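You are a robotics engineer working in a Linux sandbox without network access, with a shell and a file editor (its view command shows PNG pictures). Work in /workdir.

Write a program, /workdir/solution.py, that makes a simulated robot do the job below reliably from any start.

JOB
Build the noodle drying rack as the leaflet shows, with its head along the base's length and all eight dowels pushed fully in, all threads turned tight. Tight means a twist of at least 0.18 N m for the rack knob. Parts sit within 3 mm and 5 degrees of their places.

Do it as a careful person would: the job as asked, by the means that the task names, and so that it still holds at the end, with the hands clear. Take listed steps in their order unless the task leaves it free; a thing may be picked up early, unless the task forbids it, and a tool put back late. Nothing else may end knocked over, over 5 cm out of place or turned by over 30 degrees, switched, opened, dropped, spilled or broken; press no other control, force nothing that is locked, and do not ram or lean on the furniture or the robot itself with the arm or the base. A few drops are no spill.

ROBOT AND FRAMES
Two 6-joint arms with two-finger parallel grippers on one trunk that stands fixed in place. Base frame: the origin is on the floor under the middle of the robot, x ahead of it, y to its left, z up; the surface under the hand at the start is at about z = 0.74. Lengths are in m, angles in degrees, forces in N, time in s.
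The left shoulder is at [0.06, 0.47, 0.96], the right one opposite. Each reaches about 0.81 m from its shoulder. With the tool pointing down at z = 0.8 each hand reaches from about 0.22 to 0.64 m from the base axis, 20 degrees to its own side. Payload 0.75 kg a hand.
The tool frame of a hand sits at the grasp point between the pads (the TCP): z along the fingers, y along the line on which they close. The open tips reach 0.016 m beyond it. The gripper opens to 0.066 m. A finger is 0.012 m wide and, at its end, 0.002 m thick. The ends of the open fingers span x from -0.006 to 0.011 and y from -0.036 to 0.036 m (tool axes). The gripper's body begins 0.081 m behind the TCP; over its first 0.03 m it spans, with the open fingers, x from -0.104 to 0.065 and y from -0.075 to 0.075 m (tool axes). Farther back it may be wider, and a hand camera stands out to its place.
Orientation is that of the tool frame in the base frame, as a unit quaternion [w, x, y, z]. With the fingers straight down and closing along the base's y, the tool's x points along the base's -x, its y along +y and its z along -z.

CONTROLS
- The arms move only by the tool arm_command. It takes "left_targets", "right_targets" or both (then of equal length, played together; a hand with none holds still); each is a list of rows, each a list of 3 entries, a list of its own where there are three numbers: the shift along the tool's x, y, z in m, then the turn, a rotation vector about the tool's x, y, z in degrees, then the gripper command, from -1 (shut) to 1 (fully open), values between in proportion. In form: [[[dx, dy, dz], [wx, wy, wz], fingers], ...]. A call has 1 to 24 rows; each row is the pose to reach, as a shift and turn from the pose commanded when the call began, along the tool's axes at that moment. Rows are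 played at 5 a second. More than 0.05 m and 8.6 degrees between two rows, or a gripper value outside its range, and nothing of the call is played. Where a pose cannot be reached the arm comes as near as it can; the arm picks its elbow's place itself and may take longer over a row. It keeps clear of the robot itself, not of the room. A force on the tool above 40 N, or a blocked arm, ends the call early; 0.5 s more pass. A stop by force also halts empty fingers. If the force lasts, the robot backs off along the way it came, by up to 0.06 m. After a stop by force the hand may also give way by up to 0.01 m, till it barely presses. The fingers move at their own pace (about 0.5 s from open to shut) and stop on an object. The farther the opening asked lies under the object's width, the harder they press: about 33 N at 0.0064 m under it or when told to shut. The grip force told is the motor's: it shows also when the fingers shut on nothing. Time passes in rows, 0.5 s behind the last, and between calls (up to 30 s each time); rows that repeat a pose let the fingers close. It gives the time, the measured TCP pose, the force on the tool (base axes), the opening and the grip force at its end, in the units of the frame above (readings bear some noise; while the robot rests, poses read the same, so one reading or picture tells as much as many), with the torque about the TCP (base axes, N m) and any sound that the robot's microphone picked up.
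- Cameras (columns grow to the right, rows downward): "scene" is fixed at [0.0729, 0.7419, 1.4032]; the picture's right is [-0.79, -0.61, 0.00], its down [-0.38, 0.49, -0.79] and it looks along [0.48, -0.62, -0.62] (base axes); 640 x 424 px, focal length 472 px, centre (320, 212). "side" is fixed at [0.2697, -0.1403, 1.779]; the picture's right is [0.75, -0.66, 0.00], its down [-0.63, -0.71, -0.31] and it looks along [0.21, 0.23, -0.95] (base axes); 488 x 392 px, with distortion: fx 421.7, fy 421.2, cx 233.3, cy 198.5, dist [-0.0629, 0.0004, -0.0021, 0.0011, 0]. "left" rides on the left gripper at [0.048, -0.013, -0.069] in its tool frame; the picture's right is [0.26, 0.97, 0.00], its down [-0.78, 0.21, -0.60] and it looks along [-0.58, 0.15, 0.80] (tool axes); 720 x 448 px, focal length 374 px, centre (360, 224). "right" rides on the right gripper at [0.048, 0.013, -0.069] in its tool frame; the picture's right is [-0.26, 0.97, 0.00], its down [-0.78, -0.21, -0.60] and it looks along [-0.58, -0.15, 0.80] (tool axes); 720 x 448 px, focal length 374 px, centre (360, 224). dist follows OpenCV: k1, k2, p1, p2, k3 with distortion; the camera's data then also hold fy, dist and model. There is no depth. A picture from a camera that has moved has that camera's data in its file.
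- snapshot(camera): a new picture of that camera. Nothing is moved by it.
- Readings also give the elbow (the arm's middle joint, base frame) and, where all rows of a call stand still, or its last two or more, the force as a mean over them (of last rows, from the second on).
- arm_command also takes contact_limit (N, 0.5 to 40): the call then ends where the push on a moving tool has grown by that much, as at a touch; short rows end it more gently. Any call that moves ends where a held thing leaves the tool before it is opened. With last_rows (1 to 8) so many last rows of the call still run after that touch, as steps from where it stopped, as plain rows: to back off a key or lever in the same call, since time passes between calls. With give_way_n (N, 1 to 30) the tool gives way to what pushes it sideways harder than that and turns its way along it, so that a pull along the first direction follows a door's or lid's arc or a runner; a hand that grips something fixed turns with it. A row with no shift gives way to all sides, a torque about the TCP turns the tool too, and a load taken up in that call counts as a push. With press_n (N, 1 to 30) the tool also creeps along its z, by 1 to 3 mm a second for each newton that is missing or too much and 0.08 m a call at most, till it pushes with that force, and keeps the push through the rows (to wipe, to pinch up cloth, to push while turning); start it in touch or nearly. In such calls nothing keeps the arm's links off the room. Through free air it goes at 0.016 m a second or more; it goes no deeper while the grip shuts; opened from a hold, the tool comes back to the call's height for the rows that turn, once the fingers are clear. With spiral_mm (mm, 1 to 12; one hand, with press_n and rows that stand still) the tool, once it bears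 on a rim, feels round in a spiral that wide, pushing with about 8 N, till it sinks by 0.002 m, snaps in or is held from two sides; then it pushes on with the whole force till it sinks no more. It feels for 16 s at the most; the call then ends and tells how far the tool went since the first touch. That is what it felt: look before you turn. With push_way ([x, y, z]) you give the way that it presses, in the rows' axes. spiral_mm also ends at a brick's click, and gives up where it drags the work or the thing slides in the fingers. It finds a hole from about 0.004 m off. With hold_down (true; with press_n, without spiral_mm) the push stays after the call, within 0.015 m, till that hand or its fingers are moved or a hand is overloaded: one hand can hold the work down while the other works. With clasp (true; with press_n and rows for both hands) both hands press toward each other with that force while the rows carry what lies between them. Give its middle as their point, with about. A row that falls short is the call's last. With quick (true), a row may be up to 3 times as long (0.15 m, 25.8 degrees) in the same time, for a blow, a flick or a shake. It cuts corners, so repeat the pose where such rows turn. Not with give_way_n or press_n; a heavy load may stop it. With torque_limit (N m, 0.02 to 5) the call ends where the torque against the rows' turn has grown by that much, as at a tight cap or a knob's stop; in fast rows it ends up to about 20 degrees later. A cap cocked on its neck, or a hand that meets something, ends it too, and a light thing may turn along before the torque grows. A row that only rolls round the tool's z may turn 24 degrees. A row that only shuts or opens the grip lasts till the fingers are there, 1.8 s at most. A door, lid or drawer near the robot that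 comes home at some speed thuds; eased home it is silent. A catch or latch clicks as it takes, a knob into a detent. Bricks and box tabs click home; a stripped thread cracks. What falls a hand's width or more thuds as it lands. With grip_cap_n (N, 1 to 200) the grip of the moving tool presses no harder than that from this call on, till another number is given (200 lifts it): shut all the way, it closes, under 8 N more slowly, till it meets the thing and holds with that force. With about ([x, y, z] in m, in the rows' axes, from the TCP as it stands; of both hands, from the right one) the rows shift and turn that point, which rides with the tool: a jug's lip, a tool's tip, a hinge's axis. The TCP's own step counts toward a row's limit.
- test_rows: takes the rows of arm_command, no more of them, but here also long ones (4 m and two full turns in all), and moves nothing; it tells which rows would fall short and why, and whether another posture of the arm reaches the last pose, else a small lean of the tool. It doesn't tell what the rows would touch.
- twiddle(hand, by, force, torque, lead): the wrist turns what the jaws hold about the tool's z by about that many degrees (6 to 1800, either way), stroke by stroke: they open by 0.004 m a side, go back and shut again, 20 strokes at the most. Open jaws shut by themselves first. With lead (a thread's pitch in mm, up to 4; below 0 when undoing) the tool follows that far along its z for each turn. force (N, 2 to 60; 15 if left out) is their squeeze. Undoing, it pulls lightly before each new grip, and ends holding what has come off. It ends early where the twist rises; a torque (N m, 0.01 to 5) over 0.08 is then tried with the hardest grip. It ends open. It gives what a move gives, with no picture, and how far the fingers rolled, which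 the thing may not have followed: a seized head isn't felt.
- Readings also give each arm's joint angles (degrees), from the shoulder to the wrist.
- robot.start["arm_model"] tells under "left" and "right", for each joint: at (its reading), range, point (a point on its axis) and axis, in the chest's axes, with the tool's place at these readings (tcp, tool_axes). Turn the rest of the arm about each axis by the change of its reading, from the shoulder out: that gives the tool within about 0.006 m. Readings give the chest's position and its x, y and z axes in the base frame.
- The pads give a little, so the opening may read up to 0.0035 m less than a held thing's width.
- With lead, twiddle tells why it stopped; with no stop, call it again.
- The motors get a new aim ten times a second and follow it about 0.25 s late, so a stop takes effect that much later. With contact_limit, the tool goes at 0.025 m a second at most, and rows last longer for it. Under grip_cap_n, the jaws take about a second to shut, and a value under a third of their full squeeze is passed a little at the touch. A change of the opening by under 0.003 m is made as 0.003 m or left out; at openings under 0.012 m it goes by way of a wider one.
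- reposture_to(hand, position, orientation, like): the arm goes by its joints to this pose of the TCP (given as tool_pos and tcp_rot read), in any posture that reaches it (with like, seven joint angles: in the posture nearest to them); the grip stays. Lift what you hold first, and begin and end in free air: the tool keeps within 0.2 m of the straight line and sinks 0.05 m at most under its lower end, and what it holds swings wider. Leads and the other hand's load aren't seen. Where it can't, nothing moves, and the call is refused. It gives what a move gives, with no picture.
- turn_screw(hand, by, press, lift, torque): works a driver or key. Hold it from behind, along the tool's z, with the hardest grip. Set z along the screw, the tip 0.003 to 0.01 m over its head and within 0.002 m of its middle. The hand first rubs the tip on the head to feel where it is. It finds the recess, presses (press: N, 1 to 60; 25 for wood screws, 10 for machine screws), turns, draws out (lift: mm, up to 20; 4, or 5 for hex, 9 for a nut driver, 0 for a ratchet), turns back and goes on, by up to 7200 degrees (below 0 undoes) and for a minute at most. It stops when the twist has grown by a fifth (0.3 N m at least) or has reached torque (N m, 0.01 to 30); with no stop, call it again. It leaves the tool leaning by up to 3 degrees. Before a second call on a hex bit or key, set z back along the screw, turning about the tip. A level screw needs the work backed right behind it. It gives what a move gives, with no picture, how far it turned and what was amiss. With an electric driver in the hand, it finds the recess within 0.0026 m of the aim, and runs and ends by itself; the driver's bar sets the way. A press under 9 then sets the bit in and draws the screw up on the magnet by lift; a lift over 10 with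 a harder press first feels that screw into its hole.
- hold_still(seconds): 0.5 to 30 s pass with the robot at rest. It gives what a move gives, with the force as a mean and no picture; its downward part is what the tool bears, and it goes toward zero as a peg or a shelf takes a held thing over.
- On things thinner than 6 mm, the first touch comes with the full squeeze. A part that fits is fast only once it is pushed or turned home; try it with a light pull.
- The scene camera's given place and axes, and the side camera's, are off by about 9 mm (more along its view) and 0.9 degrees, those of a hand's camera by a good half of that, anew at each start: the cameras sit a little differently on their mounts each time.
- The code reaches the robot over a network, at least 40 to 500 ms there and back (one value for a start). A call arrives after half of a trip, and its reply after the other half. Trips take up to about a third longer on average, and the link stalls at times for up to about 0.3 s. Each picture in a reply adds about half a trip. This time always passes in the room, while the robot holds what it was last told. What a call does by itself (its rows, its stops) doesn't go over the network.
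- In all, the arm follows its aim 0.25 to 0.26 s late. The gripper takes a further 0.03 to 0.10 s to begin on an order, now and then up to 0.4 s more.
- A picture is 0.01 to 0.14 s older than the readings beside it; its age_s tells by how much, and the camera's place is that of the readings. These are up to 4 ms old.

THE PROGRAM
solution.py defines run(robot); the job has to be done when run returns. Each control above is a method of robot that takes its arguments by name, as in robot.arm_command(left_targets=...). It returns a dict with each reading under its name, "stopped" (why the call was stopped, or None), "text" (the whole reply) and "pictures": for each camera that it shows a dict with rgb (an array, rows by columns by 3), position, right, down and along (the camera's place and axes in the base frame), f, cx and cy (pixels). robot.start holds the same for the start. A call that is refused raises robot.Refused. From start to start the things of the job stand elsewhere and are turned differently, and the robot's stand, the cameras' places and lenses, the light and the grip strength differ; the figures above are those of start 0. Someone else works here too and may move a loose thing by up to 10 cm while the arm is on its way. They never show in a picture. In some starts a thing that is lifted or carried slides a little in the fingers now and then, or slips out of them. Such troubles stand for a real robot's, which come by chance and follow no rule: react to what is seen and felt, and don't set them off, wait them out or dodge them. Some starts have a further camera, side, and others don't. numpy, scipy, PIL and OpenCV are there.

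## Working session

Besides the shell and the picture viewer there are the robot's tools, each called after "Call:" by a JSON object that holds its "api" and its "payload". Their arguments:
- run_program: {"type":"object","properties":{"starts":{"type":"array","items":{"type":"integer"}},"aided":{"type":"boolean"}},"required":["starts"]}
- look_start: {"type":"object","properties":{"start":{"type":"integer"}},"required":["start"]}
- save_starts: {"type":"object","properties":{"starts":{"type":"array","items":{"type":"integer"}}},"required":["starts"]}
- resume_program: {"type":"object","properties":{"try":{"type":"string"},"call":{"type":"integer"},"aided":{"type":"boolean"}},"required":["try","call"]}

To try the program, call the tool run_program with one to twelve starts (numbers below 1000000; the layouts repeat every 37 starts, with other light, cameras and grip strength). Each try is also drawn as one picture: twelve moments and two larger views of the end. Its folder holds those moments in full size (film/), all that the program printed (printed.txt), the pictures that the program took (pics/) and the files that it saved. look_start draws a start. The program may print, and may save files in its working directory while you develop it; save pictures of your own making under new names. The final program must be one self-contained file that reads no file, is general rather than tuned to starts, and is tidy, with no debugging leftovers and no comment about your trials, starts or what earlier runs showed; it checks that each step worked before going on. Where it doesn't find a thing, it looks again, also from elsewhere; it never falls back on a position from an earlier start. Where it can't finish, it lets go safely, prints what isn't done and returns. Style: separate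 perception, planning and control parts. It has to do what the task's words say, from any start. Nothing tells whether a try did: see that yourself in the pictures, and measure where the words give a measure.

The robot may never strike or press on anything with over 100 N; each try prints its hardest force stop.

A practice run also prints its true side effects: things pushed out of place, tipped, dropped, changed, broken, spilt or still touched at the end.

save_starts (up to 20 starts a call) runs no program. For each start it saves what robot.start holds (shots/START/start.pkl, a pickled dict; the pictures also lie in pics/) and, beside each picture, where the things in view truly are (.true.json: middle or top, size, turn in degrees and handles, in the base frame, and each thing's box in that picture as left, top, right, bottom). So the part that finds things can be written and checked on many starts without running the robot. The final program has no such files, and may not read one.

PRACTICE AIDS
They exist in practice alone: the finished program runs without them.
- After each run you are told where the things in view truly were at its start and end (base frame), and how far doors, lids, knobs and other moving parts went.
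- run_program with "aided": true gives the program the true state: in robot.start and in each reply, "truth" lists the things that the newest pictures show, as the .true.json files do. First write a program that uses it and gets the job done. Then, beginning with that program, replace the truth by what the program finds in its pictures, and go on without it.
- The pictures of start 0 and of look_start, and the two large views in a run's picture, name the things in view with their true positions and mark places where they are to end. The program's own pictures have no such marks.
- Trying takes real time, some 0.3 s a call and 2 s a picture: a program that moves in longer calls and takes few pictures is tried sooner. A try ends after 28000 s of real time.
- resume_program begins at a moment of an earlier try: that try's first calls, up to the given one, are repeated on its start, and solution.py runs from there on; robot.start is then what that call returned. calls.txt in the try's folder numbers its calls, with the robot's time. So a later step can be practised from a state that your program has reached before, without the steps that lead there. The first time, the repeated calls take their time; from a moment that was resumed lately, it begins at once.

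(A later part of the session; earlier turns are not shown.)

```bash
cd /workdir/dev; cat src/a_geometry.py src/b_models.py
```

```text
"""Builds the noodle drying rack: post into base, head onto post, knob, eight dowels.

Lengths are in metres and angles in degrees; a pose is a 4 x 4 matrix in the robot's base frame.
The parts of the program: geometry, models, perception, planning, control and the job itself.
"""
from collections import namedtuple
from contextlib import contextmanager, suppress
from copy import copy
from itertools import product

import cv2
import numpy as np
from scipy.optimize import least_squares, linear_sum_assignment
from scipy.sparse.csgraph import dijkstra
from scipy.spatial import ConvexHull
from scipy.spatial.transform import Rotation

# ================================================================================ geometry

EX, EY, EZ = np.eye(3)
TABLE_Z = 0.74


class Trouble(Exception):
    """A step did not work out."""


class NoPlan(Trouble):
    """The arms cannot do what is asked with the things as they lie."""


def norm(v):
    return np.linalg.norm(v, axis=-1)


def unit(v):
    v = np.asarray(v, float)
    return v / np.maximum(norm(v), 1e-12)[..., None]


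def dot(a, b):
    return (a * b).sum(-1)


def wrap(angle, period=360.0):
    return (angle + period / 2) % period - period / 2


def grid(*axes):
    """All combinations of the values, one flat array for each axis."""
    return [a.ravel() for a in np.meshgrid(*axes, indexing='ij')]


def rot(vector):
    return Rotation.from_rotvec(np.array(vector, float), degrees=True).as_matrix()


def rotvec(matrix):
    return Rotation.from_matrix(np.array(matrix)).as_rotvec(degrees=True)


def spin(axis, degrees):
    """Rotation matrices about a coordinate axis (0, 1 or 2)."""
    c, s = np.cos(np.radians(degrees)), np.sin(np.radians(degrees))
    i, j = (axis + 1) % 3, (axis + 2) % 3
    R = np.zeros(np.shape(c) + (3, 3))
    R[..., axis, axis] = 1
    R[..., i, i], R[..., i, j], R[..., j, i], R[..., j, j] = c, -s, s, c
    return R


def pose(R=np.eye(3), p=(0, 0, 0)):
    R, p = np.asarray(R, float), np.asarray(p, float)
    T = np.zeros(np.broadcast_shapes(R.shape[:-2], p.shape[:-1]) + (4, 4))
    T[..., :3, :3], T[..., :3, 3], T[..., 3, 3] = R, p, 1
    return T


inv = np.linalg.inv


def apply(T, points):
    points = np.asarray(points, float)
    if points.ndim == 1:
        return T[..., :3, :3] @ points + T[..., :3, 3]
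    return points @ np.swapaxes(T[..., :3, :3], -1, -2) + T[..., None, :3, 3]


def shifted(T, by):
    return pose(T[..., :3, :3], T[..., :3, 3] + by)


def backed(tool, by):
    """A tool pose drawn back along the fingers."""
    return shifted(tool, -by * tool[..., :3, 2])


def nudged(T, x):
    """T shifted by x[:3] and turned about its own origin by x[3:], in its parent's axes."""
    return pose(rot(x[..., 3:]) @ T[..., :3, :3], T[..., :3, 3] + x[..., :3])


def difference(T, T0):
    """The x for which nudged(T0, x) is T."""
    turn = rotvec(T[..., :3, :3] @ np.swapaxes(T0[..., :3, :3], -1, -2))
    return np.concatenate([T[..., :3, 3] - T0[..., :3, 3], turn], -1)


def turns(axis, degrees):
    return pose(spin(axis, np.array(degrees, float)))


def nearest_turn(T, alike, reference):
    """Of the poses that look the same as T, the one that is turned most nearly like the reference."""
    return (T @ alike)[norm(difference(T @ alike, reference)[:, 3:]).argmin()]


def straightened(T):
    """T turned so that the axis that is nearest to upright stands upright."""
    up = T[:3, np.abs(T[2, :3]).argmax()]
    return nudged(T, np.r_[0, 0, 0, np.degrees(np.cross(up * np.sign(up[2]), EZ))])


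def level(x, y, z, yaw):
    return pose(spin(2, yaw), np.stack(np.broadcast_arrays(x, y, z), -1))


def bearing(v):
    return np.degrees(np.arctan2(v[..., 1], v[..., 0]))


def yaw_of(T):
    return bearing(T[..., :3, 0])


def levelled(T, height):
    return level(*T[:2, 3], TABLE_Z + height, yaw_of(T))


def angle_between(a, b):
    return np.degrees(np.arccos(np.clip(dot(unit(a), unit(b)), -1, 1)))


def hand_axes(heading, tilt, lean=0.0):
    """Tool axes with the camera facing `heading`, the fingers raised by `tilt` from straight
    down toward that heading, and the whole leant about the level line of the heading."""
    return spin(2, heading) @ spin(0, lean) @ spin(1, -np.asarray(tilt)) @ np.diag([-1.0, 1.0, -1.0])


# ================================================================================ models

PINE, WALNUT, RED, DARK, OTHER = range(5)
CORNER, TUBE, MOUTH = range(3)
SIGNS = np.array(list(product((-1, 1), repeat=3)))


def ring(axis, count):
    """Unit vectors around a coordinate axis."""
    return spin(np.abs(axis).argmax(), np.arange(count) * 360 / count) @ np.roll(np.abs(axis), 1)


class Shape:
    """A rigid thing: convex solids, and sample points on the edges that a camera can find.
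    An edge sample holds its place, its direction, the normals of its two faces, the radius of
    its rounding, its kind and its material."""

    def __init__(self, name, spacing=0.004, tolerance=0.0005):
        self.name, self.spacing, self.tolerance = name, spacing, tolerance
        self.solids, self.boxes, self.edges = [], [], np.zeros((0, 15))

    def solid(self, corners, material):
        corners = np.asarray(corners, float)
        self.solids.append((np.unique(ConvexHull(corners).equations.round(7), axis=0), material))
        self.boxes.append((corners.min(0), corners.max(0)))
        return self

    @property
    def material(self):
        return self.solids[0][1]

    def add_edges(self, points, *fields):
        fields = [np.broadcast_to(field, points.shape) for field in fields]
        self.edges = np.vstack([self.edges, np.hstack([points] + fields)])

    def line(self, a, b, *fields):
        count = max(3, int(norm(b - a) / self.spacing))
        self.add_edges(a + np.outer((np.arange(count) + 0.5) / count, b - a), unit(b - a), *fields)

    def box(self, centre, size, material, rounding=0.0, hidden=()):
        """`hidden` lists the faces whose edges are left out."""
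        centre, half = np.array(centre, float), np.array(size) / 2
        for k, a, b in product(range(3), (-1, 1), (-1, 1)):
            along, n1, n2 = np.roll(np.eye(3), -k, 0) * [[1], [a], [b]]
            if all(max(n1 @ face, n2 @ face) < 0.5 for face in hidden):
                middle, reach = centre + (n1 + n2) * (half - rounding), along * (half - 0.0015)
                self.line(middle - reach, middle + reach, n1, n2, (rounding, CORNER, material))
        return self.solid(centre + SIGNS * half, material)

    def rod(self, centre, axis, length, radius, material, chamfer=0.0):
        """A round bar whose ends may be chamfered."""
        ends, N = np.array([-axis, axis]), ring(axis, int(18 + 1200 * radius))
        shoulders, faces = centre + ends * (length / 2 - chamfer), centre + ends * length / 2
        if material != OTHER:
            self.line(*shoulders, axis, axis, (radius, TUBE, material))
            for out, shoulder, face in zip(ends, shoulders, faces):
                slope = unit(N + out) if chamfer else out
                self.add_edges(shoulder + N * radius, np.cross(axis, N), N, slope, (0, CORNER, material))
                if chamfer:
                    self.add_edges(face + N * (radius - chamfer), np.cross(axis, N), slope, out, (0, CORNER, material))
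        N = ring(axis, 12)
        return self.solid(np.vstack([*(shoulders[:, None] + radius * N), *(faces[:, None] + (radius - chamfer) * N)]),
                          material)

    def tenon(self, root, end, side, material, chamfer=0.002):
        """A square peg along x with a chamfered end."""
        out, kind, corners = np.sign(end - root) * EX, (0, CORNER, material), []
        root, shoulder, end = root * EX, end * EX - chamfer * out, end * EX
        for n in ring(EX, 4):
            t, slope = np.cross(EX, n), unit(n + out)
            corners += [root + (n + t) * side / 2, shoulder + (n + t) * side / 2, end + (n + t) * (side / 2 - chamfer)]
            self.line(*corners[-3:-1], n, t, kind)
            self.line(corners[-2], corners[-2] - t * side, n, slope, kind)
            self.line(corners[-1], corners[-1] - t * (side - 2 * chamfer), slope, out, kind)
        return self.solid(corners, material)

    def bore(self, centre, axis, radius, material):
        N = ring(axis, 28)
        self.add_edges(centre + N * radius, np.cross(axis, N), axis, -N, (0, MOUTH, material))
        return self

    def mortise(self, centre, axis, side, material):
        for n in ring(axis, 4):
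            middle, reach = centre + n * side / 2, np.cross(axis, n) * (side / 2 - 0.001)
            self.line(middle - reach, middle + reach, axis, -n, (0, MOUTH, material))
        return self

    def cast(self, origin, rays):
        """How far each ray runs till it meets the shape, and the material that it meets."""
        nearest, met = np.full(len(rays), np.inf), np.full(len(rays), -1)
        for planes, material in self.solids:
            slope = rays @ planes[:, :3].T
            t = -(planes[:, :3] @ origin + planes[:, 3]) / np.where(slope == 0, 1e-12, slope)
            enter, leave = np.where(slope < 0, t, -np.inf).max(1), np.where(slope < 0, np.inf, t).min(1)
            hit = (0 < enter) & (enter < np.minimum(leave, nearest))
            nearest[hit], met[hit] = enter[hit], material
        return nearest, met

    def corners(self):
        return np.vstack([np.where(SIGNS > 0, high, low) for low, high in self.boxes])

    def balls(self):
        """Small spheres (x, y, z, radius) that fill the shape."""
        out = []
        for low, high in self.boxes:
            radius = (high - low).min() / 2
            axes = [np.linspace(a + radius, b - radius, int(np.ceil((b - a - 2 * radius) / 0.02 - 0.01)) + 1)
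                    for a, b in zip(low, high)]
            out.append(np.column_stack(grid(*axes, [radius * 1.15])))
        return np.vstack(out)


# Each part has its origin in its middle and its length along x; as it lies on the table, z is up.
HOLES_ALONG_HEAD = (-0.088, -0.036, 0.036, 0.088)
HEAD_HALF_WIDTH, HOLE_DEPTH = 0.026, 0.0228
DOWEL_HALF, DOWEL_RADIUS = 0.08, 0.006
DOWELS_ON_REST = pose(p=[(0, y, 0.013) for y in (-0.057, -0.019, 0.019, 0.057)])

BASE = Shape('base').box((0, 0, 0.0016), (0.2, 0.16, 0.0308), PINE).mortise(0.017 * EZ, EZ, 0.0228, PINE)
POST = Shape('post', 0.003).box((-0.008, 0, 0), (0.166, 0.03, 0.03), PINE, 0.002)
POST.tenon(-0.091, -0.117, 0.022, PINE).tenon(0.075, 0.104, 0.018, PINE)
POST.rod((0.11, 0, 0), EX, 0.014, 0.0025, OTHER)
HEAD = Shape('head').box((0, 0, 0), (0.212, 0.052, 0.03), WALNUT)
for face in (-1, 1):
    HEAD.mortise(face * 0.015 * EZ, face * EZ, 0.0184, WALNUT)
    for along in HOLES_ALONG_HEAD:
        HEAD.bore(along * EX + face * HEAD_HALF_WIDTH * EY, face * EY, 0.0061, WALNUT)
KNOB = Shape('knob', 0.002, 0.0013).rod((0, 0, 0.003), EZ, 0.02, 0.0175, RED, 0.0012)
KNOB.rod((0, 0, -0.0115), EZ, 0.003, 0.016, RED)
DOWEL = Shape('dowel').rod((0, 0, 0), EX, 2 * DOWEL_HALF, DOWEL_RADIUS, PINE, 0.0018)
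REST = Shape('dowel rest').box((0, 0, -0.008), (0.12, 0.152, 0.006), WALNUT)
for face in (-1, 1):
    REST.box((face * 0.054, 0, 0.0035), (0.012, 0.152, 0.017), WALNUT, hidden=[-EZ])
LEAFLET = Shape('leaflet')
for height in np.arange(0, 0.265, 0.038):
    LEAFLET.solid(np.array([(0.5 * height, -0.21, height), (0.2, 0.21, height + 0.038)])[
        (SIGNS > 0) * 1, range(3)], OTHER)

MIDDLE_HEIGHT = {BASE: 0.017, POST: 0.015, HEAD: 0.015, KNOB: 0.013, DOWEL: 0.006, REST: 0.011, LEAFLET: 0.0}
POST_ON_BASE = pose(spin(1, -90), (0, 0, 0.108))
HEAD_ON_POST = pose(spin(1, 90), (0.09, 0, 0))
KNOB_ON_HEAD = pose(p=(0, 0, 0.033))
THREAD_TRAVEL, TIGHT_TWIST = 0.005, 0.18
QUARTER_ROLLS, HALF_TURNS = turns(0, (0, 90, 180, 270)), turns(2, (0, 180))
ALL_TURNS, SMALL_ROLLS = turns(2, np.arange(0, 360, 20)), turns(0, (0, -9, 9, -18, 18, -27, 27))

FULL_GAP, PAD_MIDDLE = 0.066, 0.003
CAMERA_MOUNT = {'left': pose(rot([-31.161, -23.981, 72.430]), [0.0479, -0.0127, -0.0693]),
                'right': pose(rot([-25.673, -33.408, 100.795]), [0.0479, 0.0127, -0.0693])}


def finger_corners(gap, back):
    """The corners of both fingers' sections, so far back from the tips."""
    xs = (0.0088 + 0.204 * back, -0.001 - 0.363 * back)
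    ys = (gap / 2 + 0.085 * back, gap / 2 + 0.002 + 0.428 * back)
    return np.array([[(x, side * y, 0.016 - back) for x in xs for y in ys] for side in (-1, 1)])


def hand_shape(gap):
    """What a hand hides from a camera."""
    hand = Shape('hand').solid((-0.02, 0, -0.14) + SIGNS * (0.085, 0.075, 0.055), DARK)
    for corners in np.hstack([finger_corners(gap, 0), finger_corners(gap, 0.097)]):
        hand.solid(corners, DARK)
    return hand


def hand_balls(gap, side):
    """Spheres (x, y, z, radius) that cover a hand."""
    balls = [(0, 0, z, 0.04) for z in (-0.19, -0.16, -0.125)]
    balls += [(0, y, -0.102, 0.025) for y in (-0.058, -0.028, 0.028, 0.058)]
    balls += [(-0.045, 0, -0.115, 0.028), (-0.082, 0, -0.105, 0.03),
              (0.053, CAMERA_MOUNT[side][1, 3], -0.079, 0.025)]
    for back in (0.001, 0.009, 0.019, 0.031, 0.045, 0.062, 0.08):
        for corners in finger_corners(gap, back)[:, :3]:
            inward = unit(corners.mean(0) - corners)
            radius = 0.001 + 0.09 * back
            balls += [(*centre, radius) for centre in corners + inward * radius]
    return np.array(balls)


class Grip:
    """How a part may be gripped: its width between the pads, the opening for the approach and the
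    turns that leave it the same. Each hold is given by the place along the part, the hand's
    heading and tilt, how far the tips reach past the part's axis, and a cost."""

    def __init__(self, width, opening, alike, holds):
        along, heading, tilt, past, self.costs = np.transpose(holds)
        R = hand_axes(heading, tilt)
        pads = (PAD_MIDDLE, 0, 0.016) - np.outer(past, EZ)
        self.holds = pose(R, np.outer(along, EX) - (R @ pads[..., None])[..., 0])
        self.width, self.opening, self.alike = width, opening, alike


def both_ways(rolls):
    return (HALF_TURNS[:, None] @ rolls).reshape(-1, 4, 4)


GRIPS = {
    POST: Grip(0.03, 0.046, QUARTER_ROLLS, [
        (along, heading, tilt, 0.0105, 5 * along + heading / 180 + abs(tilt) / 75)
        for along, heading, tilt in product((0.005, 0.03), (0, 180), (0, -15, 15))]),
    HEAD: Grip(0.052, FULL_GAP, HALF_TURNS, [
        (0, 0, tilt, 0.01, (tilt - 15) ** 2 / 1500) for tilt in (-15, 0, 10, 20, 28)]),
    KNOB: Grip(0.035, 0.052, ALL_TURNS, [(0, 0, tilt, 0.007, tilt ** 2 / 3000) for tilt in (0, 15, 30, 38)]),
    DOWEL: Grip(0.012, 0.028, both_ways(SMALL_ROLLS), [
        (0.008, 0, 35, 0.0105, 0), (0.008, 0, 27, 0.0105, 0.5), (0.008, 0, 25, 0.0025, 1.5)])}
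ROUGH_HOLDS = {POST: product((-0.07, -0.035, 0.005, 0.06), (0, 180), (0, 25, 45), [0.008]),
               HEAD: product((-0.088, -0.065, -0.04, 0.04), [0], (0, 25, 45, 55), [0.004]),
               KNOB: product([0], [0], (45, 55), [0.007]),
               DOWEL: product((-0.072, -0.04, 0.008), [0], (0, 25, 45, 55), [0.0035])}
ROUGH_GRIPS = {shape: Grip(grip.width, grip.opening, grip.alike, [(*hold, 0) for hold in ROUGH_HOLDS[shape]])
               for shape, grip in GRIPS.items()}
ROUGH_GRIPS[DOWEL].opening, ROUGH_GRIPS[DOWEL].alike = 0.02, both_ways(turns(0, (0, -20, 20, -40, 40)))
POST_AS_HANDLE = Grip(0.03, 0.056, QUARTER_ROLLS, [(-0.045, 0, -26, 0.0105, 0), (-0.03, 0, -18, 0.0105, 2)])


class Thing:
    """A shape at a pose; while an arm holds it, it rides with that arm's tool."""

    def __init__(self, shape, T):
        self.shape, self.name = shape, shape.name
        self.holder, self.local = None, T

    @property
    def T(self):
        return self.local if self.holder is None else self.holder.tool() @ self.local

    @T.setter
    def T(self, T):
        self.local = T if self.holder is None else inv(self.holder.tool()) @ T

    def hand_over(self, holder):
        T = self.T
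        self.holder = holder
        self.T = T


class Seat:
    """Where a part belongs on its parent. In the parent's frame: the part's pose, and the way it
    goes in. `depth` is how far it goes in; `alike` are the turns that fit just as well;
    `sides` are the arms that may fit it."""

    def __init__(self, name, shape, parent, local, way, depth, alike, stand_off, sides=('left', 'right')):
        self.name, self.shape, self.parent, self.local, self.local_way = name, shape, parent, local, way
        self.depth, self.alike, self.hover, self.sides = depth, alike, depth + stand_off, sides
        self.part, self.misses = None, 0

    @property
    def way(self):
        return self.parent.T[:3, :3] @ self.local_way

    def place(self, short=0.0):
        """The part's pose when it is so far short of home."""
        return self.parent.T @ shifted(self.local, -short * self.local_way)

    def aim(self, short):
        """The same, set a little aside after each miss, and each time in another direction."""
        aside = rot(137.5 * self.misses * self.local_way) @ np.roll(self.local_way, 1)
        return shifted(self.place(short), self.parent.T[:3, :3] @ aside * 0.0013 * (self.misses > 1))

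    def leading_end(self, short=0.0):
        """Where the end of the part that goes in first is then."""
        length = (self.shape.corners() @ self.local[:3, :3].T @ self.local_way).max()
        return self.place(short - length)[:3, 3]

    def offset(self, T):
        """How far a pose is short of home, and how far off the way in."""
        d = self.place()[:3, 3] - T[:3, 3]
        return d @ self.way, norm(d - (d @ self.way) * self.way)


def post_seat(base):
    return Seat('the post into the base', POST, base, POST_ON_BASE, -EZ, 0.026, QUARTER_ROLLS, 0.02)


def head_seat(post):
    return Seat('the head onto the post', HEAD, post, HEAD_ON_POST, -EX, 0.029, HALF_TURNS, 0.03)


def knob_seat(head):
    return Seat('the knob onto the stud', KNOB, head, KNOB_ON_HEAD, -EZ, 0.007, ALL_TURNS, 0.015)


def dowel_seat(head, face, along):
    middle = (along, face * (HEAD_HALF_WIDTH - HOLE_DEPTH + DOWEL_HALF), 0)
    side = 'left' if face > 0 else 'right'
    return Seat(f'dowel {HOLES_ALONG_HEAD.index(along) + 1} into the {side} side', DOWEL, head,
                pose(spin(2, -90 * face), middle), -face * EY, HOLE_DEPTH, SMALL_ROLLS, 0.022, [side])


class World:
    """The arms and the things as last seen. Till all are found, the arms keep out of the space
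    where they may be."""
    COUNTS = {BASE: 1, LEAFLET: 1, REST: 2, HEAD: 1, POST: 1, KNOB: 1, DOWEL: 8}
    LOW_THINGS, LEAFLET_ZONE = ((0.2, -1, 0), (1, 1, 0.8)), ((0.6, -0.4, 0), (1, 0.4, 1.02))

    def __init__(self, arms):
        self.arms, self.things, self.fitted, self.lost = arms, [], [], []
        self.front = None

    def missing(self, shape):
        return self.COUNTS[shape] - sum(thing not in self.lost for thing in self.all(shape))

    def keep_out(self):
        return [self.LOW_THINGS] * any(map(self.missing, self.COUNTS)) + [self.LEAFLET_ZONE] * self.missing(LEAFLET)

    def other(self, arm):
        return self.arms[1 - self.arms.index(arm)]

    def all(self, *shapes):
        return [thing for thing in self.things if thing.shape in shapes]

    def one(self, shape):
        return self.all(shape)[0]

    def loose(self, *shapes):
        return [thing for thing in self.all(*shapes) if thing not in self.fitted]

    def held(self, arm):
        return next((thing for thing in self.things if thing.holder is arm), None)

    def imagined(self, without=(), extra=()):
        world = copy(self)
        world.things = [thing for thing in self.things if thing not in without] + list(extra)
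        world.keep_out = self.keep_out
        return world

    def overhang(self, shape, poses):
        """How far a shape at each pose sticks out over the table's near edge."""
        return -apply(inv(self.front) @ poses, shape.corners())[..., 0].min(-1)

    def scenery(self, without=()):
        return [(thing.shape, thing.T) for thing in self.things if thing not in (*without, *self.lost)]

    def group(self, thing):
        """A thing and what goes with it: the rack's parts go together."""
        return self.fitted if thing in self.fitted else [thing]

    def on_rest(self, rest):
        return [dowel for dowel in self.loose(DOWEL) if norm(dowel.T[:3, 3] - rest.T[:3, 3]) < 0.075]

    def company(self, thing):
        """A thing, and what it forms a whole with: the rack so far, or a rest and its dowels."""
        wholes = [self.fitted] + [[rest, *self.on_rest(rest)] for rest in self.all(REST)]
        return [thing] + [part for whole in wholes if thing in whole for part in whole if part is not thing]

    def move(self, thing, T):
        change = T @ inv(thing.T)
        for part in self.group(thing):
            part.T = change @ part.T

    def lose(self, thing):
        """Notes that a thing is no longer where it was."""
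        self.lost += [thing] if thing.holder else self.company(thing)
        if thing.holder:
            thing.hand_over(None)
            thing.T = levelled(thing.T, MIDDLE_HEIGHT[thing.shape])

    def put_in(self, part, seat):
        """Notes that a part has been left in its seat."""
        part.holder, part.local, seat.part = None, seat.place(), part
        self.lost = [thing for thing in self.lost if thing is not part]
        self.fitted.append(part)

    def take_out(self, seat):
        self.fitted.remove(seat.part)
        seat.part = None

    def place(self, shape, T):
        """Notes that a thing of this shape has been found."""
        lost = [thing for thing in self.all(shape) if thing in self.lost]
        if not lost:
            self.things.append(Thing(shape, T))
            return
        thing = min(lost, key=lambda thing: norm(thing.T[:3, 3] - T[:3, 3]))
        self.move(thing, nearest_turn(T, HALF_TURNS, thing.T) if shape is BASE else T)
        self.lost = [other for other in self.lost if other not in self.group(thing)]
```

```bash
cd /workdir/dev; cat src/c_vision.py
```

```text
# ================================================================================ perception

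WOOD = 5
OUTLINE, CREASE, SHADOWED = range(3)


def soft(x):
    """A smooth step from 0 to 1."""
    return 0.5 + 0.5 * np.tanh(x / 2)


def materials(rgb):
    """How much each colour looks like PINE, WALNUT, RED, DARK, the table and any WOOD."""
    L = np.log(rgb + 8)
    warm, yellow, bright = L[..., 0] - L[..., 1], L[..., 1] - L[..., 2], rgb.max(-1)
    table = soft((0.15 * yellow - 0.053 - warm) / 0.015) * soft((yellow - 0.1) / 0.02) * soft((bright - 36) / 4)
    red = soft((warm - yellow - 0.25) / 0.04)
    washed_out = np.maximum(bright - 210, 0) / 330
    wood = soft((warm + washed_out - 0.165) / 0.015) * soft((yellow - 0.2) / 0.02) * (1 - red)
    pine = soft((yellow - warm - 0.08) / 0.03)
    dark = soft((55 - bright) / 5) * soft((0.15 - warm) / 0.02) * (1 - table)
    return np.stack([wood * pine, wood * (1 - pine), red, dark, table, wood], -1)


class Camera:
    """A hand's camera. Its colour cast is evened out by the green of the table."""

    def __init__(self, arm):
        self.arm, self.casts = arm, []

    def view(self):
        picture = self.arm.picture()
        sample = np.log(cv2.blur(picture['rgb'].astype(np.float32), (5, 5))[::4, ::4].reshape(-1, 3) + 8)
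        green = sample[(sample[:, 0] < sample[:, 1] - 0.03) & (sample[:, 2] < sample[:, 1] - 0.11)
                       & (sample[:, 1] > 4.2)]
        if len(green) > 0.08 * len(sample):
            self.casts.append(np.median(green - green[:, 1:2], 0) - (-0.125, 0, -0.22))
        return View(self.arm, picture, np.median(self.casts or [np.zeros(3)], 0))


class View:
    """A picture, with the camera's pose as the arm's calibration gives it."""

    def __init__(self, arm, picture, cast):
        self.rgb = np.maximum((picture['rgb'] + 8.0) * np.exp(-cast) - 8, 0).astype(np.float32)
        self.f, self.centre = picture['f'], np.array([picture['cx'], picture['cy']]) - 0.5
        self.size = np.array(self.rgb.shape[1::-1])
        self.arm, self.motors, self.hand = arm, arm.motors(), hand_shape(arm.gap())
        self.looks = materials(cv2.GaussianBlur(self.rgb, (0, 0), 0.8)).astype(np.float32)
        self.relocate()

    def relocate(self):
        self.T = self.arm.kin.forward(self.motors + self.arm.offsets) @ self.arm.mount

    def own_hand(self):
        return [(self.hand, self.T @ inv(self.arm.mount))]

    def project(self, points):
        local = (points - self.T[:3, 3]) @ self.T[:3, :3]
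        return self.centre + self.f * local[..., :2] / np.maximum(local[..., 2:], 1e-3)

    def rays(self, uv):
        return np.c_[(uv - self.centre) / self.f, np.ones(len(uv))] @ self.T[:3, :3].T

    def within(self, uv, border=3):
        return ((uv > border) & (uv < self.size - 1 - border)).all(-1)

    def sample(self, uv, image=None):
        uv = uv.astype(np.float32)
        return cv2.remap(self.rgb if image is None else image, uv[..., 0], uv[..., 1], cv2.INTER_LINEAR,
                         borderMode=cv2.BORDER_REPLICATE)

    def material_map(self, material, blur):
        return cv2.GaussianBlur(np.ascontiguousarray(self.looks[..., material]), (0, 0), blur)

    def unhidden(self, scene):
        """A mask of the pixels in which neither the hand nor the scene's things show."""
        columns, rows = self.size // 8
        uv = np.column_stack(grid(np.arange(rows), np.arange(columns))[::-1]) * 8 + 3.5
        free = np.isinf(cast([*scene, *self.own_hand()], self.T[:3, 3], self.rays(uv))[0])
        return cv2.resize(free.reshape(rows, columns).astype(np.float32), tuple(self.size)) ** 3

    def shows(self, points, scene=()):
        """Which points lie in the picture with nothing in front of them."""
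        eye = self.T[:3, 3]
        return (self.within(self.project(points)) & ((points - eye) @ self.T[:3, 2] > 0.02)
                & (cast([*scene, *self.own_hand()], eye, unit(points - eye))[0] > norm(points - eye) - 0.004))


def cast(scene, origin, rays):
    """How far each ray runs till it meets one of the (shape, pose) pairs, and the material met."""
    nearest, met = np.full(len(rays), np.inf), np.full(len(rays), -1)
    for shape, T in scene:
        t, material = shape.cast((origin - T[:3, 3]) @ T[:3, :3], rays @ T[:3, :3])
        nearer = t < nearest
        nearest[nearer], met[nearer] = t[nearer], material[nearer]
    return nearest, met


def visible_edges(view, shape, T, scene, border=3):
    """The edge points that the view should show: their places, their outward normals in the
    picture, what kind of edge each makes there, their material and the material beyond."""
    E, eye = shape.edges, view.T[:3, 3]
    E = np.vstack([E, E[E[:, 13] == TUBE] * np.r_[np.ones(12), -1, 1, 1]])
    points, (along, n1, n2) = apply(T, E[:, :3]), (E[:, i:i + 3] @ T[:3, :3].T for i in (3, 6, 9))
    rounding, kind, material = E[:, 12], E[:, 13], E[:, 14].astype(int)
    back = unit(eye - points)
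    facing1, facing2 = dot(n1, back), dot(n2, back)
    outward = unit(np.cross(along, back))
    outward *= np.select([kind == TUBE, kind == MOUTH], [np.sign(rounding), np.sign(dot(outward, n2))],
                         np.sign(dot(outward, n1 + n2) + 1e-9))[:, None]
    crease = (kind == CORNER) & (facing1 > 0.12) & (facing2 > 0.12)
    points = points + np.abs(rounding)[:, None] * np.where(crease[:, None], unit(n1 + n2), outward)
    shown = crease | (kind == TUBE) | np.where(kind == MOUTH, facing1 > 0.25, facing1 * facing2 < 0)
    uv, depth = view.project(points), (points - eye) @ view.T[:3, 2]
    shown &= view.within(uv, border) & (depth > 0.02) & (np.abs(dot(along, back)) < 0.985)
    points, uv, depth = points[shown], uv[shown], depth[shown]
    normals = unit(view.project(points + 1e-4 * along[shown]) - uv)[:, ::-1] * (-1, 1)
    normals *= np.sign(dot(normals, view.project(points + 1e-4 * outward[shown]) - uv))[:, None]
    scene = scene + view.own_hand()
    inner = cast(scene, eye, view.rays(uv - 2 * normals))
    outer = cast(scene, eye, view.rays(uv + 2.5 * normals))
    material, kind = material[shown], kind[shown]
    free = (inner[0] > depth - 0.012) & (outer[0] > depth - 0.012) & (inner[1] == material)
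    same = outer[1] == material
    mode = np.select([same & (kind == MOUTH), same | crease[shown]], [SHADOWED, CREASE], OUTLINE)
    return points[free], normals[free], mode[free], material[free], outer[1][free]


def find_edges(view, uv, normals, mode, material, beyond, reach):
    """How far along its normal the best matching edge lies from each point, and how sure that is."""
    rows, tangents = np.arange(len(uv)), normals[:, None, ::-1] * (-1, 1)

    def profiles(steps):
        return sum(view.sample(uv[:, None] + steps[..., None] * normals[:, None] + side * tangents)
                   for side in (-1.5, 0, 1.5)) / 3

    def inner(values):
        return (values[:, 1:-7] + values[:, 2:-6]) / 2

    def outer(values):
        return (values[:, 6:-2] + values[:, 7:-1]) / 2

    step = max(1.0, reach / 12)
    steps = np.arange(-np.ceil(reach / step) - 4, np.ceil(reach / step) + 5) * step
    colours = profiles(steps[None])
    looks, L = materials(colours), np.log(colours + 8)
    own = looks[rows, :, np.where((material == RED) | np.isin(beyond, (PINE, WALNUT)) & (mode == OUTLINE),
                                  material, WOOD)]
    change = L[:, 5:-3] - L[:, 3:-5]
    strength = np.sqrt(change.mean(-1) ** 2 + 6 * (change[..., 0] - change[..., 1]) ** 2
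                       + 2 * (change[..., 1] - change[..., 2]) ** 2)
    darker = inner(L.mean(-1)) - outer(L.mean(-1))
    unhidden = 1 - outer(looks[..., DARK]) * (beyond != DARK)[:, None]
    paler = ((material == PINE) & (beyond == WALNUT)) * 1 - ((material == WALNUT) & (beyond == PINE))
    two_woods = inner(looks[..., WOOD]) * outer(looks[..., WOOD]) * paler[:, None] * darker / 0.6
    glare = 0.45 * inner(1 - looks[..., RED:].sum(-1)) * (reach <= 4)
    score = strength / (strength + 0.12) * np.choose(mode[:, None], [
        np.clip(np.max([inner(own) - outer(own), two_woods, glare], 0), 0, 1) * unhidden,
        inner(own) * outer(own) * np.clip(np.abs(darker) / 0.15, 0, 1) * (reach <= 4),
        inner(own) * np.clip(darker / 0.25, 0, 1) * (change.mean(-1) < 0)])
    best = (score * np.exp(-0.5 * (steps[4:-4] / reach) ** 2)).argmax(1)
    fine = steps[4:-4][best, None] + np.arange(-8, 9) * step / 2
    colours = profiles(fine)
    slope = dot(colours[:, 2:] - colours[:, :-2], unit(colours[:, 12:15].mean(1) - colours[:, 2:5].mean(1))[:, None])
    peak = slope[:, 4:-4].argmax(1) + 4
    weights = np.clip(slope - slope[rows, peak, None] / 2, 1e-6, None) * (np.abs(np.arange(15) - peak[:, None]) <= 3)
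    return dot(weights, fine[:, 1:-1]) / weights.sum(1), score[rows, best]


def doubt(metres, degrees, axes=np.eye(3), pivot=np.zeros(3)):
    """A covariance for nudges of a pose, from standard deviations along and about some axes.
    The turns are about a pivot, given from the pose's origin."""
    R = np.kron(np.eye(2), axes)
    R[:3, 3:] = np.radians(np.cross(pivot, axes.T)).T
    return R @ np.diag(np.r_[np.broadcast_to(metres, 3), np.broadcast_to(degrees, 3)] ** 2) @ R.T


class Body:
    """A thing's pose while it is being fitted: what was expected and what the pictures say."""

    def __init__(self, shape, expected, covariance, first_guess=None):
        self.shape, self.expected, self.information = shape, expected, inv(covariance)
        self.T, self.covariance = expected if first_guess is None else first_guess, covariance
        self.matched = self.shown = 0
        self.crosswise = []

    def confirmed(self, least=12, share=0.55):
        return self.matched >= max(least, share * self.shown)

    def ends_found(self, share=0.65):
        """Enough of the edges across its length are where they should be."""
        return sum(self.crosswise) >= share * len(self.crosswise) - 1

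    def unmoved(self):
        return self.confirmed(0) and self.ends_found(0.35) and norm(difference(self.T, self.expected)[:3]) < 0.007


def fit(views, bodies, scenery=(), reaches=(20, 12, 8, 6, 4, 3, 3)):
    """Moves the bodies till their edges lie on those in the pictures. The first view is the
    reference; the others may give a little, as two arms never quite agree."""
    givers = [Body(None, view.T, doubt(0.002, 0.3) * (1 if i else 1e-6)) for i, view in enumerate(views)]
    unknowns = givers + list(bodies)
    for reach in reaches:
        scene = [(body.shape, body.T) for body in bodies] + list(scenery)
        matches = []
        for (i, view), (j, body) in product(enumerate(views), enumerate(bodies, len(views))):
            points, normals, mode, *kinds = visible_edges(view, body.shape, body.T, scene)
            if len(points):
                uv = view.project(points)
                offset, sureness = find_edges(view, uv, normals, mode, *kinds, reach)
                weight = np.clip((sureness - 0.15) / 0.4, 0, 1) * np.where(mode == CREASE, 0.3, 1)
                matches.append((i, j, apply(inv(body.T), points), uv + normals * offset[:, None], normals,
                                weight, mode != CREASE))
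        for scale in np.maximum(reach / np.arange(3, 7), 0.7):
            H, g = np.zeros((len(unknowns), 6, len(unknowns), 6)), np.zeros((len(unknowns), 6))
            for i, unknown in enumerate(unknowns):
                H[i, :, i] = unknown.information
                g[i] = unknown.information @ difference(unknown.expected, unknown.T)
                unknown.matched, unknown.shown, unknown.crosswise = 0, 0, []
            for i, j, local, found, normals, weight, telling in matches:
                view, body = views[i], unknowns[j]
                points = apply(body.T, local)
                seen = apply(inv(view.T), points)
                miss = dot(found - view.project(points), normals)
                push = np.c_[normals, -dot(normals, seen[:, :2]) / seen[:, 2]] @ view.T[:3, :3].T * view.f / seen[:, 2:]
                J = {k: sign * np.c_[push, np.radians(np.cross(points - T[:3, 3], push))]
                     for k, sign, T in ((i, -1, view.T), (j, 1, body.T))}
                tolerance = np.maximum(1.5, body.shape.tolerance * view.f / seen[:, 2])
                spread = np.maximum(scale, tolerance / 2)
                robust = weight / (1 + (miss / spread) ** 2) ** 2 / (2 * spread) ** 2
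                for a in J:
                    g[a] += J[a].T @ (robust * miss)
                    for b in J:
                        H[a, :, b] += (J[a].T * robust) @ J[b]
                matched = telling & (weight > 0.2) & (np.abs(miss) < tolerance)
                body.matched, body.shown = body.matched + matched.sum(), body.shown + telling.sum()
                body.crosswise += list(matched[telling & (np.abs(unit(push) @ body.T[:3, 0]) > 0.1)])
            covariance = inv(H.reshape(g.size, g.size))
            for i, (unknown, x) in enumerate(zip(unknowns, (covariance @ g.ravel()).reshape(-1, 6))):
                unknown.T, unknown.covariance = nudged(unknown.T, x), covariance[6 * i:6 * i + 6, 6 * i:6 * i + 6]
            for view, giver in zip(views, givers):
                view.T = giver.T
    for view, giver in zip(views, givers):
        view.T = giver.expected
    return bodies


def agreement(bodies):
    return sum(2 * body.matched - body.shown for body in bodies)


def search(views, shape, expected, covariance, scenery=()):
    """A rough pose, within the given doubt, at which the shape's outline suits the pictures."""
    random = np.random.default_rng(0)
    mean, spread, information = np.zeros(6), covariance, inv(covariance)
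    for blur in (10, 7, 5, 3.5, 2.5, 2):
        T = nudged(expected, mean)
        tries = random.multivariate_normal(mean, spread, 1200, method='eigh')
        poses = nudged(expected, tries)
        score = -0.15 * dot(tries @ information, tries)
        for view in views:
            points, normals, mode, material, beyond = visible_edges(view, shape, T, [(shape, T), *scenery], -60)
            for look, chosen in ((material[:1], (material == RED) | np.isin(beyond, (PINE, WALNUT))),
                                 ([WOOD], (material != RED) & ~np.isin(beyond, (PINE, WALNUT)))):
                k = np.flatnonzero(chosen & (mode == OUTLINE))[::1 + len(points) // 100]
                if len(k):
                    uv = view.project(apply(poses, apply(inv(T), points[k])))
                    image = view.material_map(look[0], blur / 2)
                    beside = view.sample(uv + blur * normals[k], image + 0.7 * view.material_map(DARK, blur / 2))
                    step = view.sample(uv - blur * normals[k], image) - beside
                    score += (np.maximum(step, 0) * view.within(uv)).sum(1)
        elite = tries[np.argsort(-score)[:25]]
        mean, spread = elite[:8].mean(0), 1.5 * np.cov(elite.T) + 0.002 * covariance
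    return nudged(expected, mean)
```

```bash
cd /workdir/dev; cat src/d_survey.py
```

```text
CELL = 0.004
MAP_X, MAP_Y = np.arange(0.16, 0.95, CELL), np.arange(-0.68, 0.68, CELL)
PROBE_HEIGHTS = {BASE: (0.005, 0.032), POST: (0.005, 0.025), HEAD: (0.003, 0.028), KNOB: (0.004, 0.02),
                 DOWEL: (0.004, 0.008), REST: (0.002, 0.006), LEAFLET: (0.002, 0.006)}
MISTAKABLE = {POST: pose(spin(2, (0, 180)), [(0, 0, 0), (-0.017, 0, 0)]), REST: turns(2, (0, 90)),
              BASE: turns(2, (0, 90))}


def ground_plan(views, shape, scenery, raised=0.0):
    """For each cell of the table: 1 where the shape's material stands, -1 where the ground is bare.
    Without a shape, all that is not table counts."""
    total, weights = 0, 0.3
    cells = np.column_stack(grid(MAP_X, MAP_Y, [TABLE_Z + raised])).reshape(len(MAP_X), -1, 3)
    for view in views:
        pine, walnut, red, dark, table, wood = np.moveaxis(view.looks, -1, 0)
        material = {KNOB: red, DOWEL: pine, LEAFLET: 1 - table - dark - wood - red, None: 1 - table}.get(shape, wood)
        maps = np.dstack([material, table + walnut * (shape is DOWEL), view.unhidden(scenery)])
        maps = cv2.copyMakeBorder(maps, 1, 1, 1, 1, cv2.BORDER_CONSTANT)
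        filled, bare, seen = np.moveaxis([view.sample(view.project(cells + height * EZ) + 1, maps)
                                          for height in PROBE_HEIGHTS.get(shape, [0])], -1, 0)
        away = cells - view.T[:3, 3]
        weight = seen.min(0) * (away[..., 2] / dot(away, away)) ** 2
        total, weights = total + weight * (filled.min(0) - bare.max(0)), weights + weight
    return (total / weights).astype(np.float32)


def table_front(views, scenery):
    """The table's near edge, as a pose whose x axis points onto the table."""
    columns = np.flatnonzero(np.abs(MAP_Y) < 0.45)
    off_table = ground_plan(views, None, scenery).cumsum(0)
    x, yaw = grid(np.arange(0.19, 0.42, CELL), np.arange(-3, 3.1, 0.5))
    rows = np.searchsorted(MAP_X, x[:, None] - np.radians(yaw)[:, None] * MAP_Y[columns])
    best = off_table[rows, columns].sum(1).argmax()
    return level(x[best] + CELL, 0, TABLE_Z, yaw[best])


def footprint_template(shape, yaw):
    """Weights that add up what lies under a shape's footprint and take off what lies around it."""
    half = max(norm(corner[:2]) for box in shape.boxes for corner in box) + 0.02
    steps = np.arange(-int(half / CELL), int(half / CELL) + 1) * CELL
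    points = (np.column_stack(grid(steps, steps, [0])) @ spin(2, yaw))[:, :2]
    outside = np.min([np.maximum(low[:2] - points, points - high[:2]).max(1) for low, high in shape.boxes], 0)
    inner, outer = np.clip(-outside / CELL + 0.3, 0, 1), (outside > 0.003) & (outside < 0.016)
    return (inner / inner.sum() - outer / outer.sum()).reshape(len(steps), -1).astype(np.float32) / 2


def likely_poses(views, shape, scenery=(), count=3, least=0.45, raised=0.0):
    """The best places for a shape on the table, or raised above it, each with its score."""
    plan, z = ground_plan(views, shape, scenery, raised), TABLE_Z + raised + MIDDLE_HEIGHT[shape]
    yaws = {KNOB: [0], LEAFLET: np.arange(-40, 41, 4), POST: np.arange(0, 360, 4)}.get(shape, np.arange(0, 180, 4))
    scores = np.array([cv2.filter2D(plan, -1, footprint_template(shape, yaw), borderType=cv2.BORDER_CONSTANT)
                       for yaw in yaws])
    best, turn, found = scores.max(0), scores.argmax(0), []
    while len(found) < count and best.max() > least:
        i, j = np.unravel_index(best.argmax(), best.shape)
        found.append((best[i, j], level(MAP_X[i], MAP_Y[j], z, yaws[turn[i, j]])))
        best[np.hypot(*np.meshgrid(MAP_Y - MAP_Y[j], MAP_X - MAP_X[i])) < (0.025 if shape is DOWEL else 0.07)] = -1
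    return found


def lying_doubt(metres, degrees):
    return doubt((metres, metres, 0.0015), (0.4, 0.4, degrees))


def fit_lying(views, shape, T, scenery):
    """Fits a shape that lies on the table near a pose; a rest is fitted with its dowels."""
    body = Body(shape, T, lying_doubt(0.008, 0.01 if shape is KNOB else 5))
    bodies = [body] + [Body(DOWEL, T @ place, doubt((0.008, 0.008, 0.0015), (0.01, 0.4, 5), T[:3, :3]))
                       for place in DOWELS_ON_REST if shape is REST]
    return fit(views, bodies, scenery, reaches=(12, 8, 6, 4, 3, 3))


def best_views(views, T, scenery, count=4):
    """The views that show the most of what lies around a pose, from near by."""
    points = T[:3, 3] + SIGNS * (0.05, 0.05, 0) + 0.02 * EZ
    worth = np.array([view.shows(points, scenery).mean() / norm(view.T[:3, 3] - T[:3, 3]) ** 2 for view in views])
    return [views[i] for i in np.argsort(-worth)[:count] if worth[i] > 0]


def identify(views, shape, scenery, count):
    """Up to `count` things of a shape that lie on the table, as fitted bodies."""
    found = []
    for _, T in likely_poses(views, shape, scenery, count + 2):
        nearest = best_views(views, T, scenery)
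        fits = [fit_lying(nearest, shape, T @ turn, scenery) for turn in MISTAKABLE.get(shape, [np.eye(4)])]
        body = max(fits, key=lambda bodies: agreement(bodies[:1]))[0]
        if body.confirmed() and len(found) < count:
            found.append(body)
    return found


class Sighting:
    """A thing's pose as one picture shows it, for calibration."""

    def __init__(self, view, thing, scenery, metres, degrees):
        eye = view.T[:3, 3] - thing.T[:3, 3]
        body = Body(thing.shape, thing.T, doubt(0.015, 3, pivot=eye))
        if metres > 0.002:
            body.T = search([view], thing.shape, thing.T, doubt(metres, degrees, pivot=eye), scenery)
        fit([view], [body], scenery, reaches=(12, 6, 4, 3, 3) if metres > 0.002 else (4, 3, 3))
        self.view, self.thing, self.good = view, thing, body.confirmed(40, 0.7)
        self.seen = inv(view.T) @ body.T
        self.whiten = inv(np.linalg.cholesky(body.covariance + doubt(0.0003, 0.07, pivot=eye)))


def calibrate(arms, sightings):
    """Finds the joints' offsets, the cameras' mounts and the poses of the sighted things that
    make all sightings agree. Returns how far each sighting is off, in standard deviations."""
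    things = list(dict.fromkeys(sighting.thing for sighting in sightings))
    starts = np.array([thing.T for thing in things])
    by_arm = np.array([arms.index(sighting.view.arm) for sighting in sightings])
    of_thing = [things.index(sighting.thing) for sighting in sightings]
    motors, seen, whiten = (np.array(values) for values in zip(*[
        (sighting.view.motors, sighting.seen, sighting.whiten) for sighting in sightings]))
    scales = np.r_[np.tile([2.5] * 6 + [0.004] * 3 + [0.35] * 3, len(arms)), np.tile([0.05, 0.05, 10], len(things))]

    def unpack(x):
        of_arms, of_things = np.split(x * scales, [12 * len(arms)])
        nudges = np.insert(of_things.reshape(-1, 3), [2, 2, 2], 0, 1)
        return [(y[:6], nudged(CAMERA_MOUNT[arm.side], y[6:]))
                for arm, y in zip(arms, of_arms.reshape(-1, 12))], nudged(starts, nudges)

    def misses(x):
        models, poses = unpack(x)
        cameras = np.array([arm.kin.forward(motors + offsets) @ mount for arm, (offsets, mount) in zip(arms, models)])
        off = difference(cameras[by_arm, range(len(seen))] @ seen, poses[of_thing])
        return (whiten @ off[..., None])[..., 0]

    x, weights = np.zeros(len(scales)), np.full(len(seen), 0.3)
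    for tolerance in (20, 10, 5, 4, 4):
        x = least_squares(lambda x: np.r_[(misses(x) * weights[:, None]).ravel(), x], x, method='lm', max_nfev=600).x
        weights = 1 / (1 + (norm(misses(x)) / tolerance) ** 2)
    models, poses = unpack(x)
    for arm, (offsets, mount) in zip(arms, models):
        arm.offsets, arm.mount = offsets, mount
    for thing, T in zip(things, poses):
        thing.T = T
    return norm(misses(x))


def calibrate_on(world, views, things, metres, degrees):
    """Calibrates the arms on the things that the views show. Tells whether they all agree."""
    sightings = [Sighting(view, thing, world.scenery([thing]), metres, degrees)
                 for view, thing in product(views, things)
                 if view.shows(thing.T[None, :3, 3])[0] and norm(view.T[:3, 3] - thing.T[:3, 3]) < 0.6]
    sightings = [sighting for sighting in sightings if sighting.good]
    if not sightings:
        return False
    agreeing = [sighting.view.arm for sighting, off in zip(sightings, calibrate(world.arms, sightings)) if off < 6]
    for view in views:
        view.relocate()
    return len(agreeing) > 0.7 * len(sightings) and min(map(agreeing.count, world.arms)) >= 4


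def is_new_dowel(body, views, scenery, lengths):
    """Whether a fitted dowel is a real one: its ends are found, and pine shows along it where no
    other pine is known to be. Over all views, so many of its lengths must be seen."""
    axis, looks = apply(body.T, DOWEL.balls()[:, :3]), []
    for view in views:
        eye = view.T[:3, 3]
        clear = view.shows(axis, scenery) & (cast(scenery, eye, axis - eye)[1] != PINE)
        looks += list(view.sample(view.project(axis)[None], view.material_map(PINE, 0.5))[0, clear])
    return body.confirmed(20) and body.ends_found(0.5) and len(looks) > lengths * len(axis) and np.mean(looks) > 0.23


def find_on_rest(world, views, rest):
    """Looks for dowels in the places of a rest that are not known to be taken."""
    known = [thing for thing in world.on_rest(rest) if thing not in world.lost]
    scenery = world.scenery([rest, *known])
    nearest = best_views(views, rest.T, scenery)
    body, *dowels = fit_lying(nearest, REST, rest.T, scenery)
    for dowel in dowels if body.confirmed() else ():
        T = levelled(dowel.T, MIDDLE_HEIGHT[REST] + DOWELS_ON_REST[0, 2, 3])
        taken = any(norm(thing.T[:3, 3] - T[:3, 3]) < 0.025 for thing in known)
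        if world.missing(DOWEL) and not taken and is_new_dowel(dowel, nearest, scenery, 0.5):
            world.place(DOWEL, T)


def find_stray_dowel(world, views):
    """Looks for a dowel that has fallen: on the table, on a rest or on other dowels, level or not."""
    scenery, found = world.scenery(), []
    for raised in (0, 0.011, 0.022, 0.033):
        for _, T in likely_poses(views, DOWEL, world.scenery(world.all(REST)), 3, 0.2, raised):
            nearest, covariance = best_views(views, T, scenery), doubt((0.02, 0.003, 0.005), (0.01, 9, 4), T[:3, :3])
            for guess in (T, search(nearest, DOWEL, T, covariance, scenery)):
                body, = fit(nearest, [Body(DOWEL, T, covariance, guess)], scenery, reaches=(8, 6, 4, 3, 3))
                if is_new_dowel(body, nearest, scenery, 1.1):
                    found.append([body])
    for body, in sorted(found, key=agreement)[-1:]:
        world.place(DOWEL, body.T)


def find_missing(world, views):
    """Looks in the views for the things that the world lacks."""
    for shape in filter(world.missing, world.COUNTS):
        if shape is LEAFLET:
            for _, T in likely_poses(views, LEAFLET, world.scenery(), 1, 0.25):
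                world.place(LEAFLET, T)
        elif shape is DOWEL:
            for rest in world.all(REST):
                if rest not in world.lost:
                    find_on_rest(world, views, rest)
            for _ in range(min(world.missing(DOWEL), 2)):
                find_stray_dowel(world, views)
        else:
            for body in identify(views, shape, world.scenery(), world.missing(shape)):
                world.place(shape, levelled(body.T, MIDDLE_HEIGHT[shape]))


def expected_body(thing):
    """A thing with the doubt that it is subject to, in a hand or at rest."""
    if thing.holder:
        return Body(thing.shape, thing.T, doubt((0.004, 0.001, 0.004), (1, 4, 1), thing.holder.tool()[:3, :3]))
    leaning = thing.shape is DOWEL and abs(thing.T[2, 0]) > 0.04
    return Body(thing.shape, thing.T if leaning else straightened(thing.T), doubt((0.005, 0.005, 0.003), (0.7, 0.7, 3)))


def measure(world, views, things, hands=()):
    """Fits things in close views, once from where they are expected and once after a rough search
    for the first two. A held thing whose ends are not found may have slid along its length, which
    is tried too. Gives the bodies that suit the pictures best."""
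    scenery = world.scenery(things) + list(hands)
    direct, searched = ([expected_body(thing) for thing in things] for _ in range(2))
    for body in searched[:2]:
        others = [(other.shape, other.T) for other in searched if other is not body]
        body.T = search(views, body.shape, body.T, 2 * body.covariance, scenery + others)
    fits = [max((fit(views, bodies, scenery) for bodies in (direct, searched)), key=agreement)]
    for i, body in enumerate(fits[0]):
        for slid in (-0.016, -0.008, 0.008, 0.016) if things[i].holder and not body.ends_found() else ():
            bodies = [expected_body(thing) for thing in things]
            bodies[i].T = bodies[i].expected = bodies[i].T @ pose(p=slid * EX)
            if sum(fit(views, bodies, scenery)[i].crosswise) > 1.3 * sum(body.crosswise) + 2:
                fits.append(bodies)
    return max(fits, key=agreement)


def stand_out(world, view, seat):
    """How far the dowel that sticks in a seat is short of home; None if the view does not tell."""
    home = seat.place()
    mouth = seat.leading_end(seat.depth) - home[:3, 3]
    covariance = doubt((0.01, 0.0001, 0.0001), (0.01, 1.5, 1.5), home[:3, :3], mouth)
    scenery = world.scenery([seat.part])
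    guesses = (home, search([view], DOWEL, home, covariance, scenery))
    body, = max((fit([view], [Body(DOWEL, home, covariance, T)], scenery) for T in guesses), key=agreement)
    if body.confirmed(24) and body.ends_found(0.55) and sum(body.crosswise) >= 4:
        return seat.offset(body.T)[0]
    return None
```

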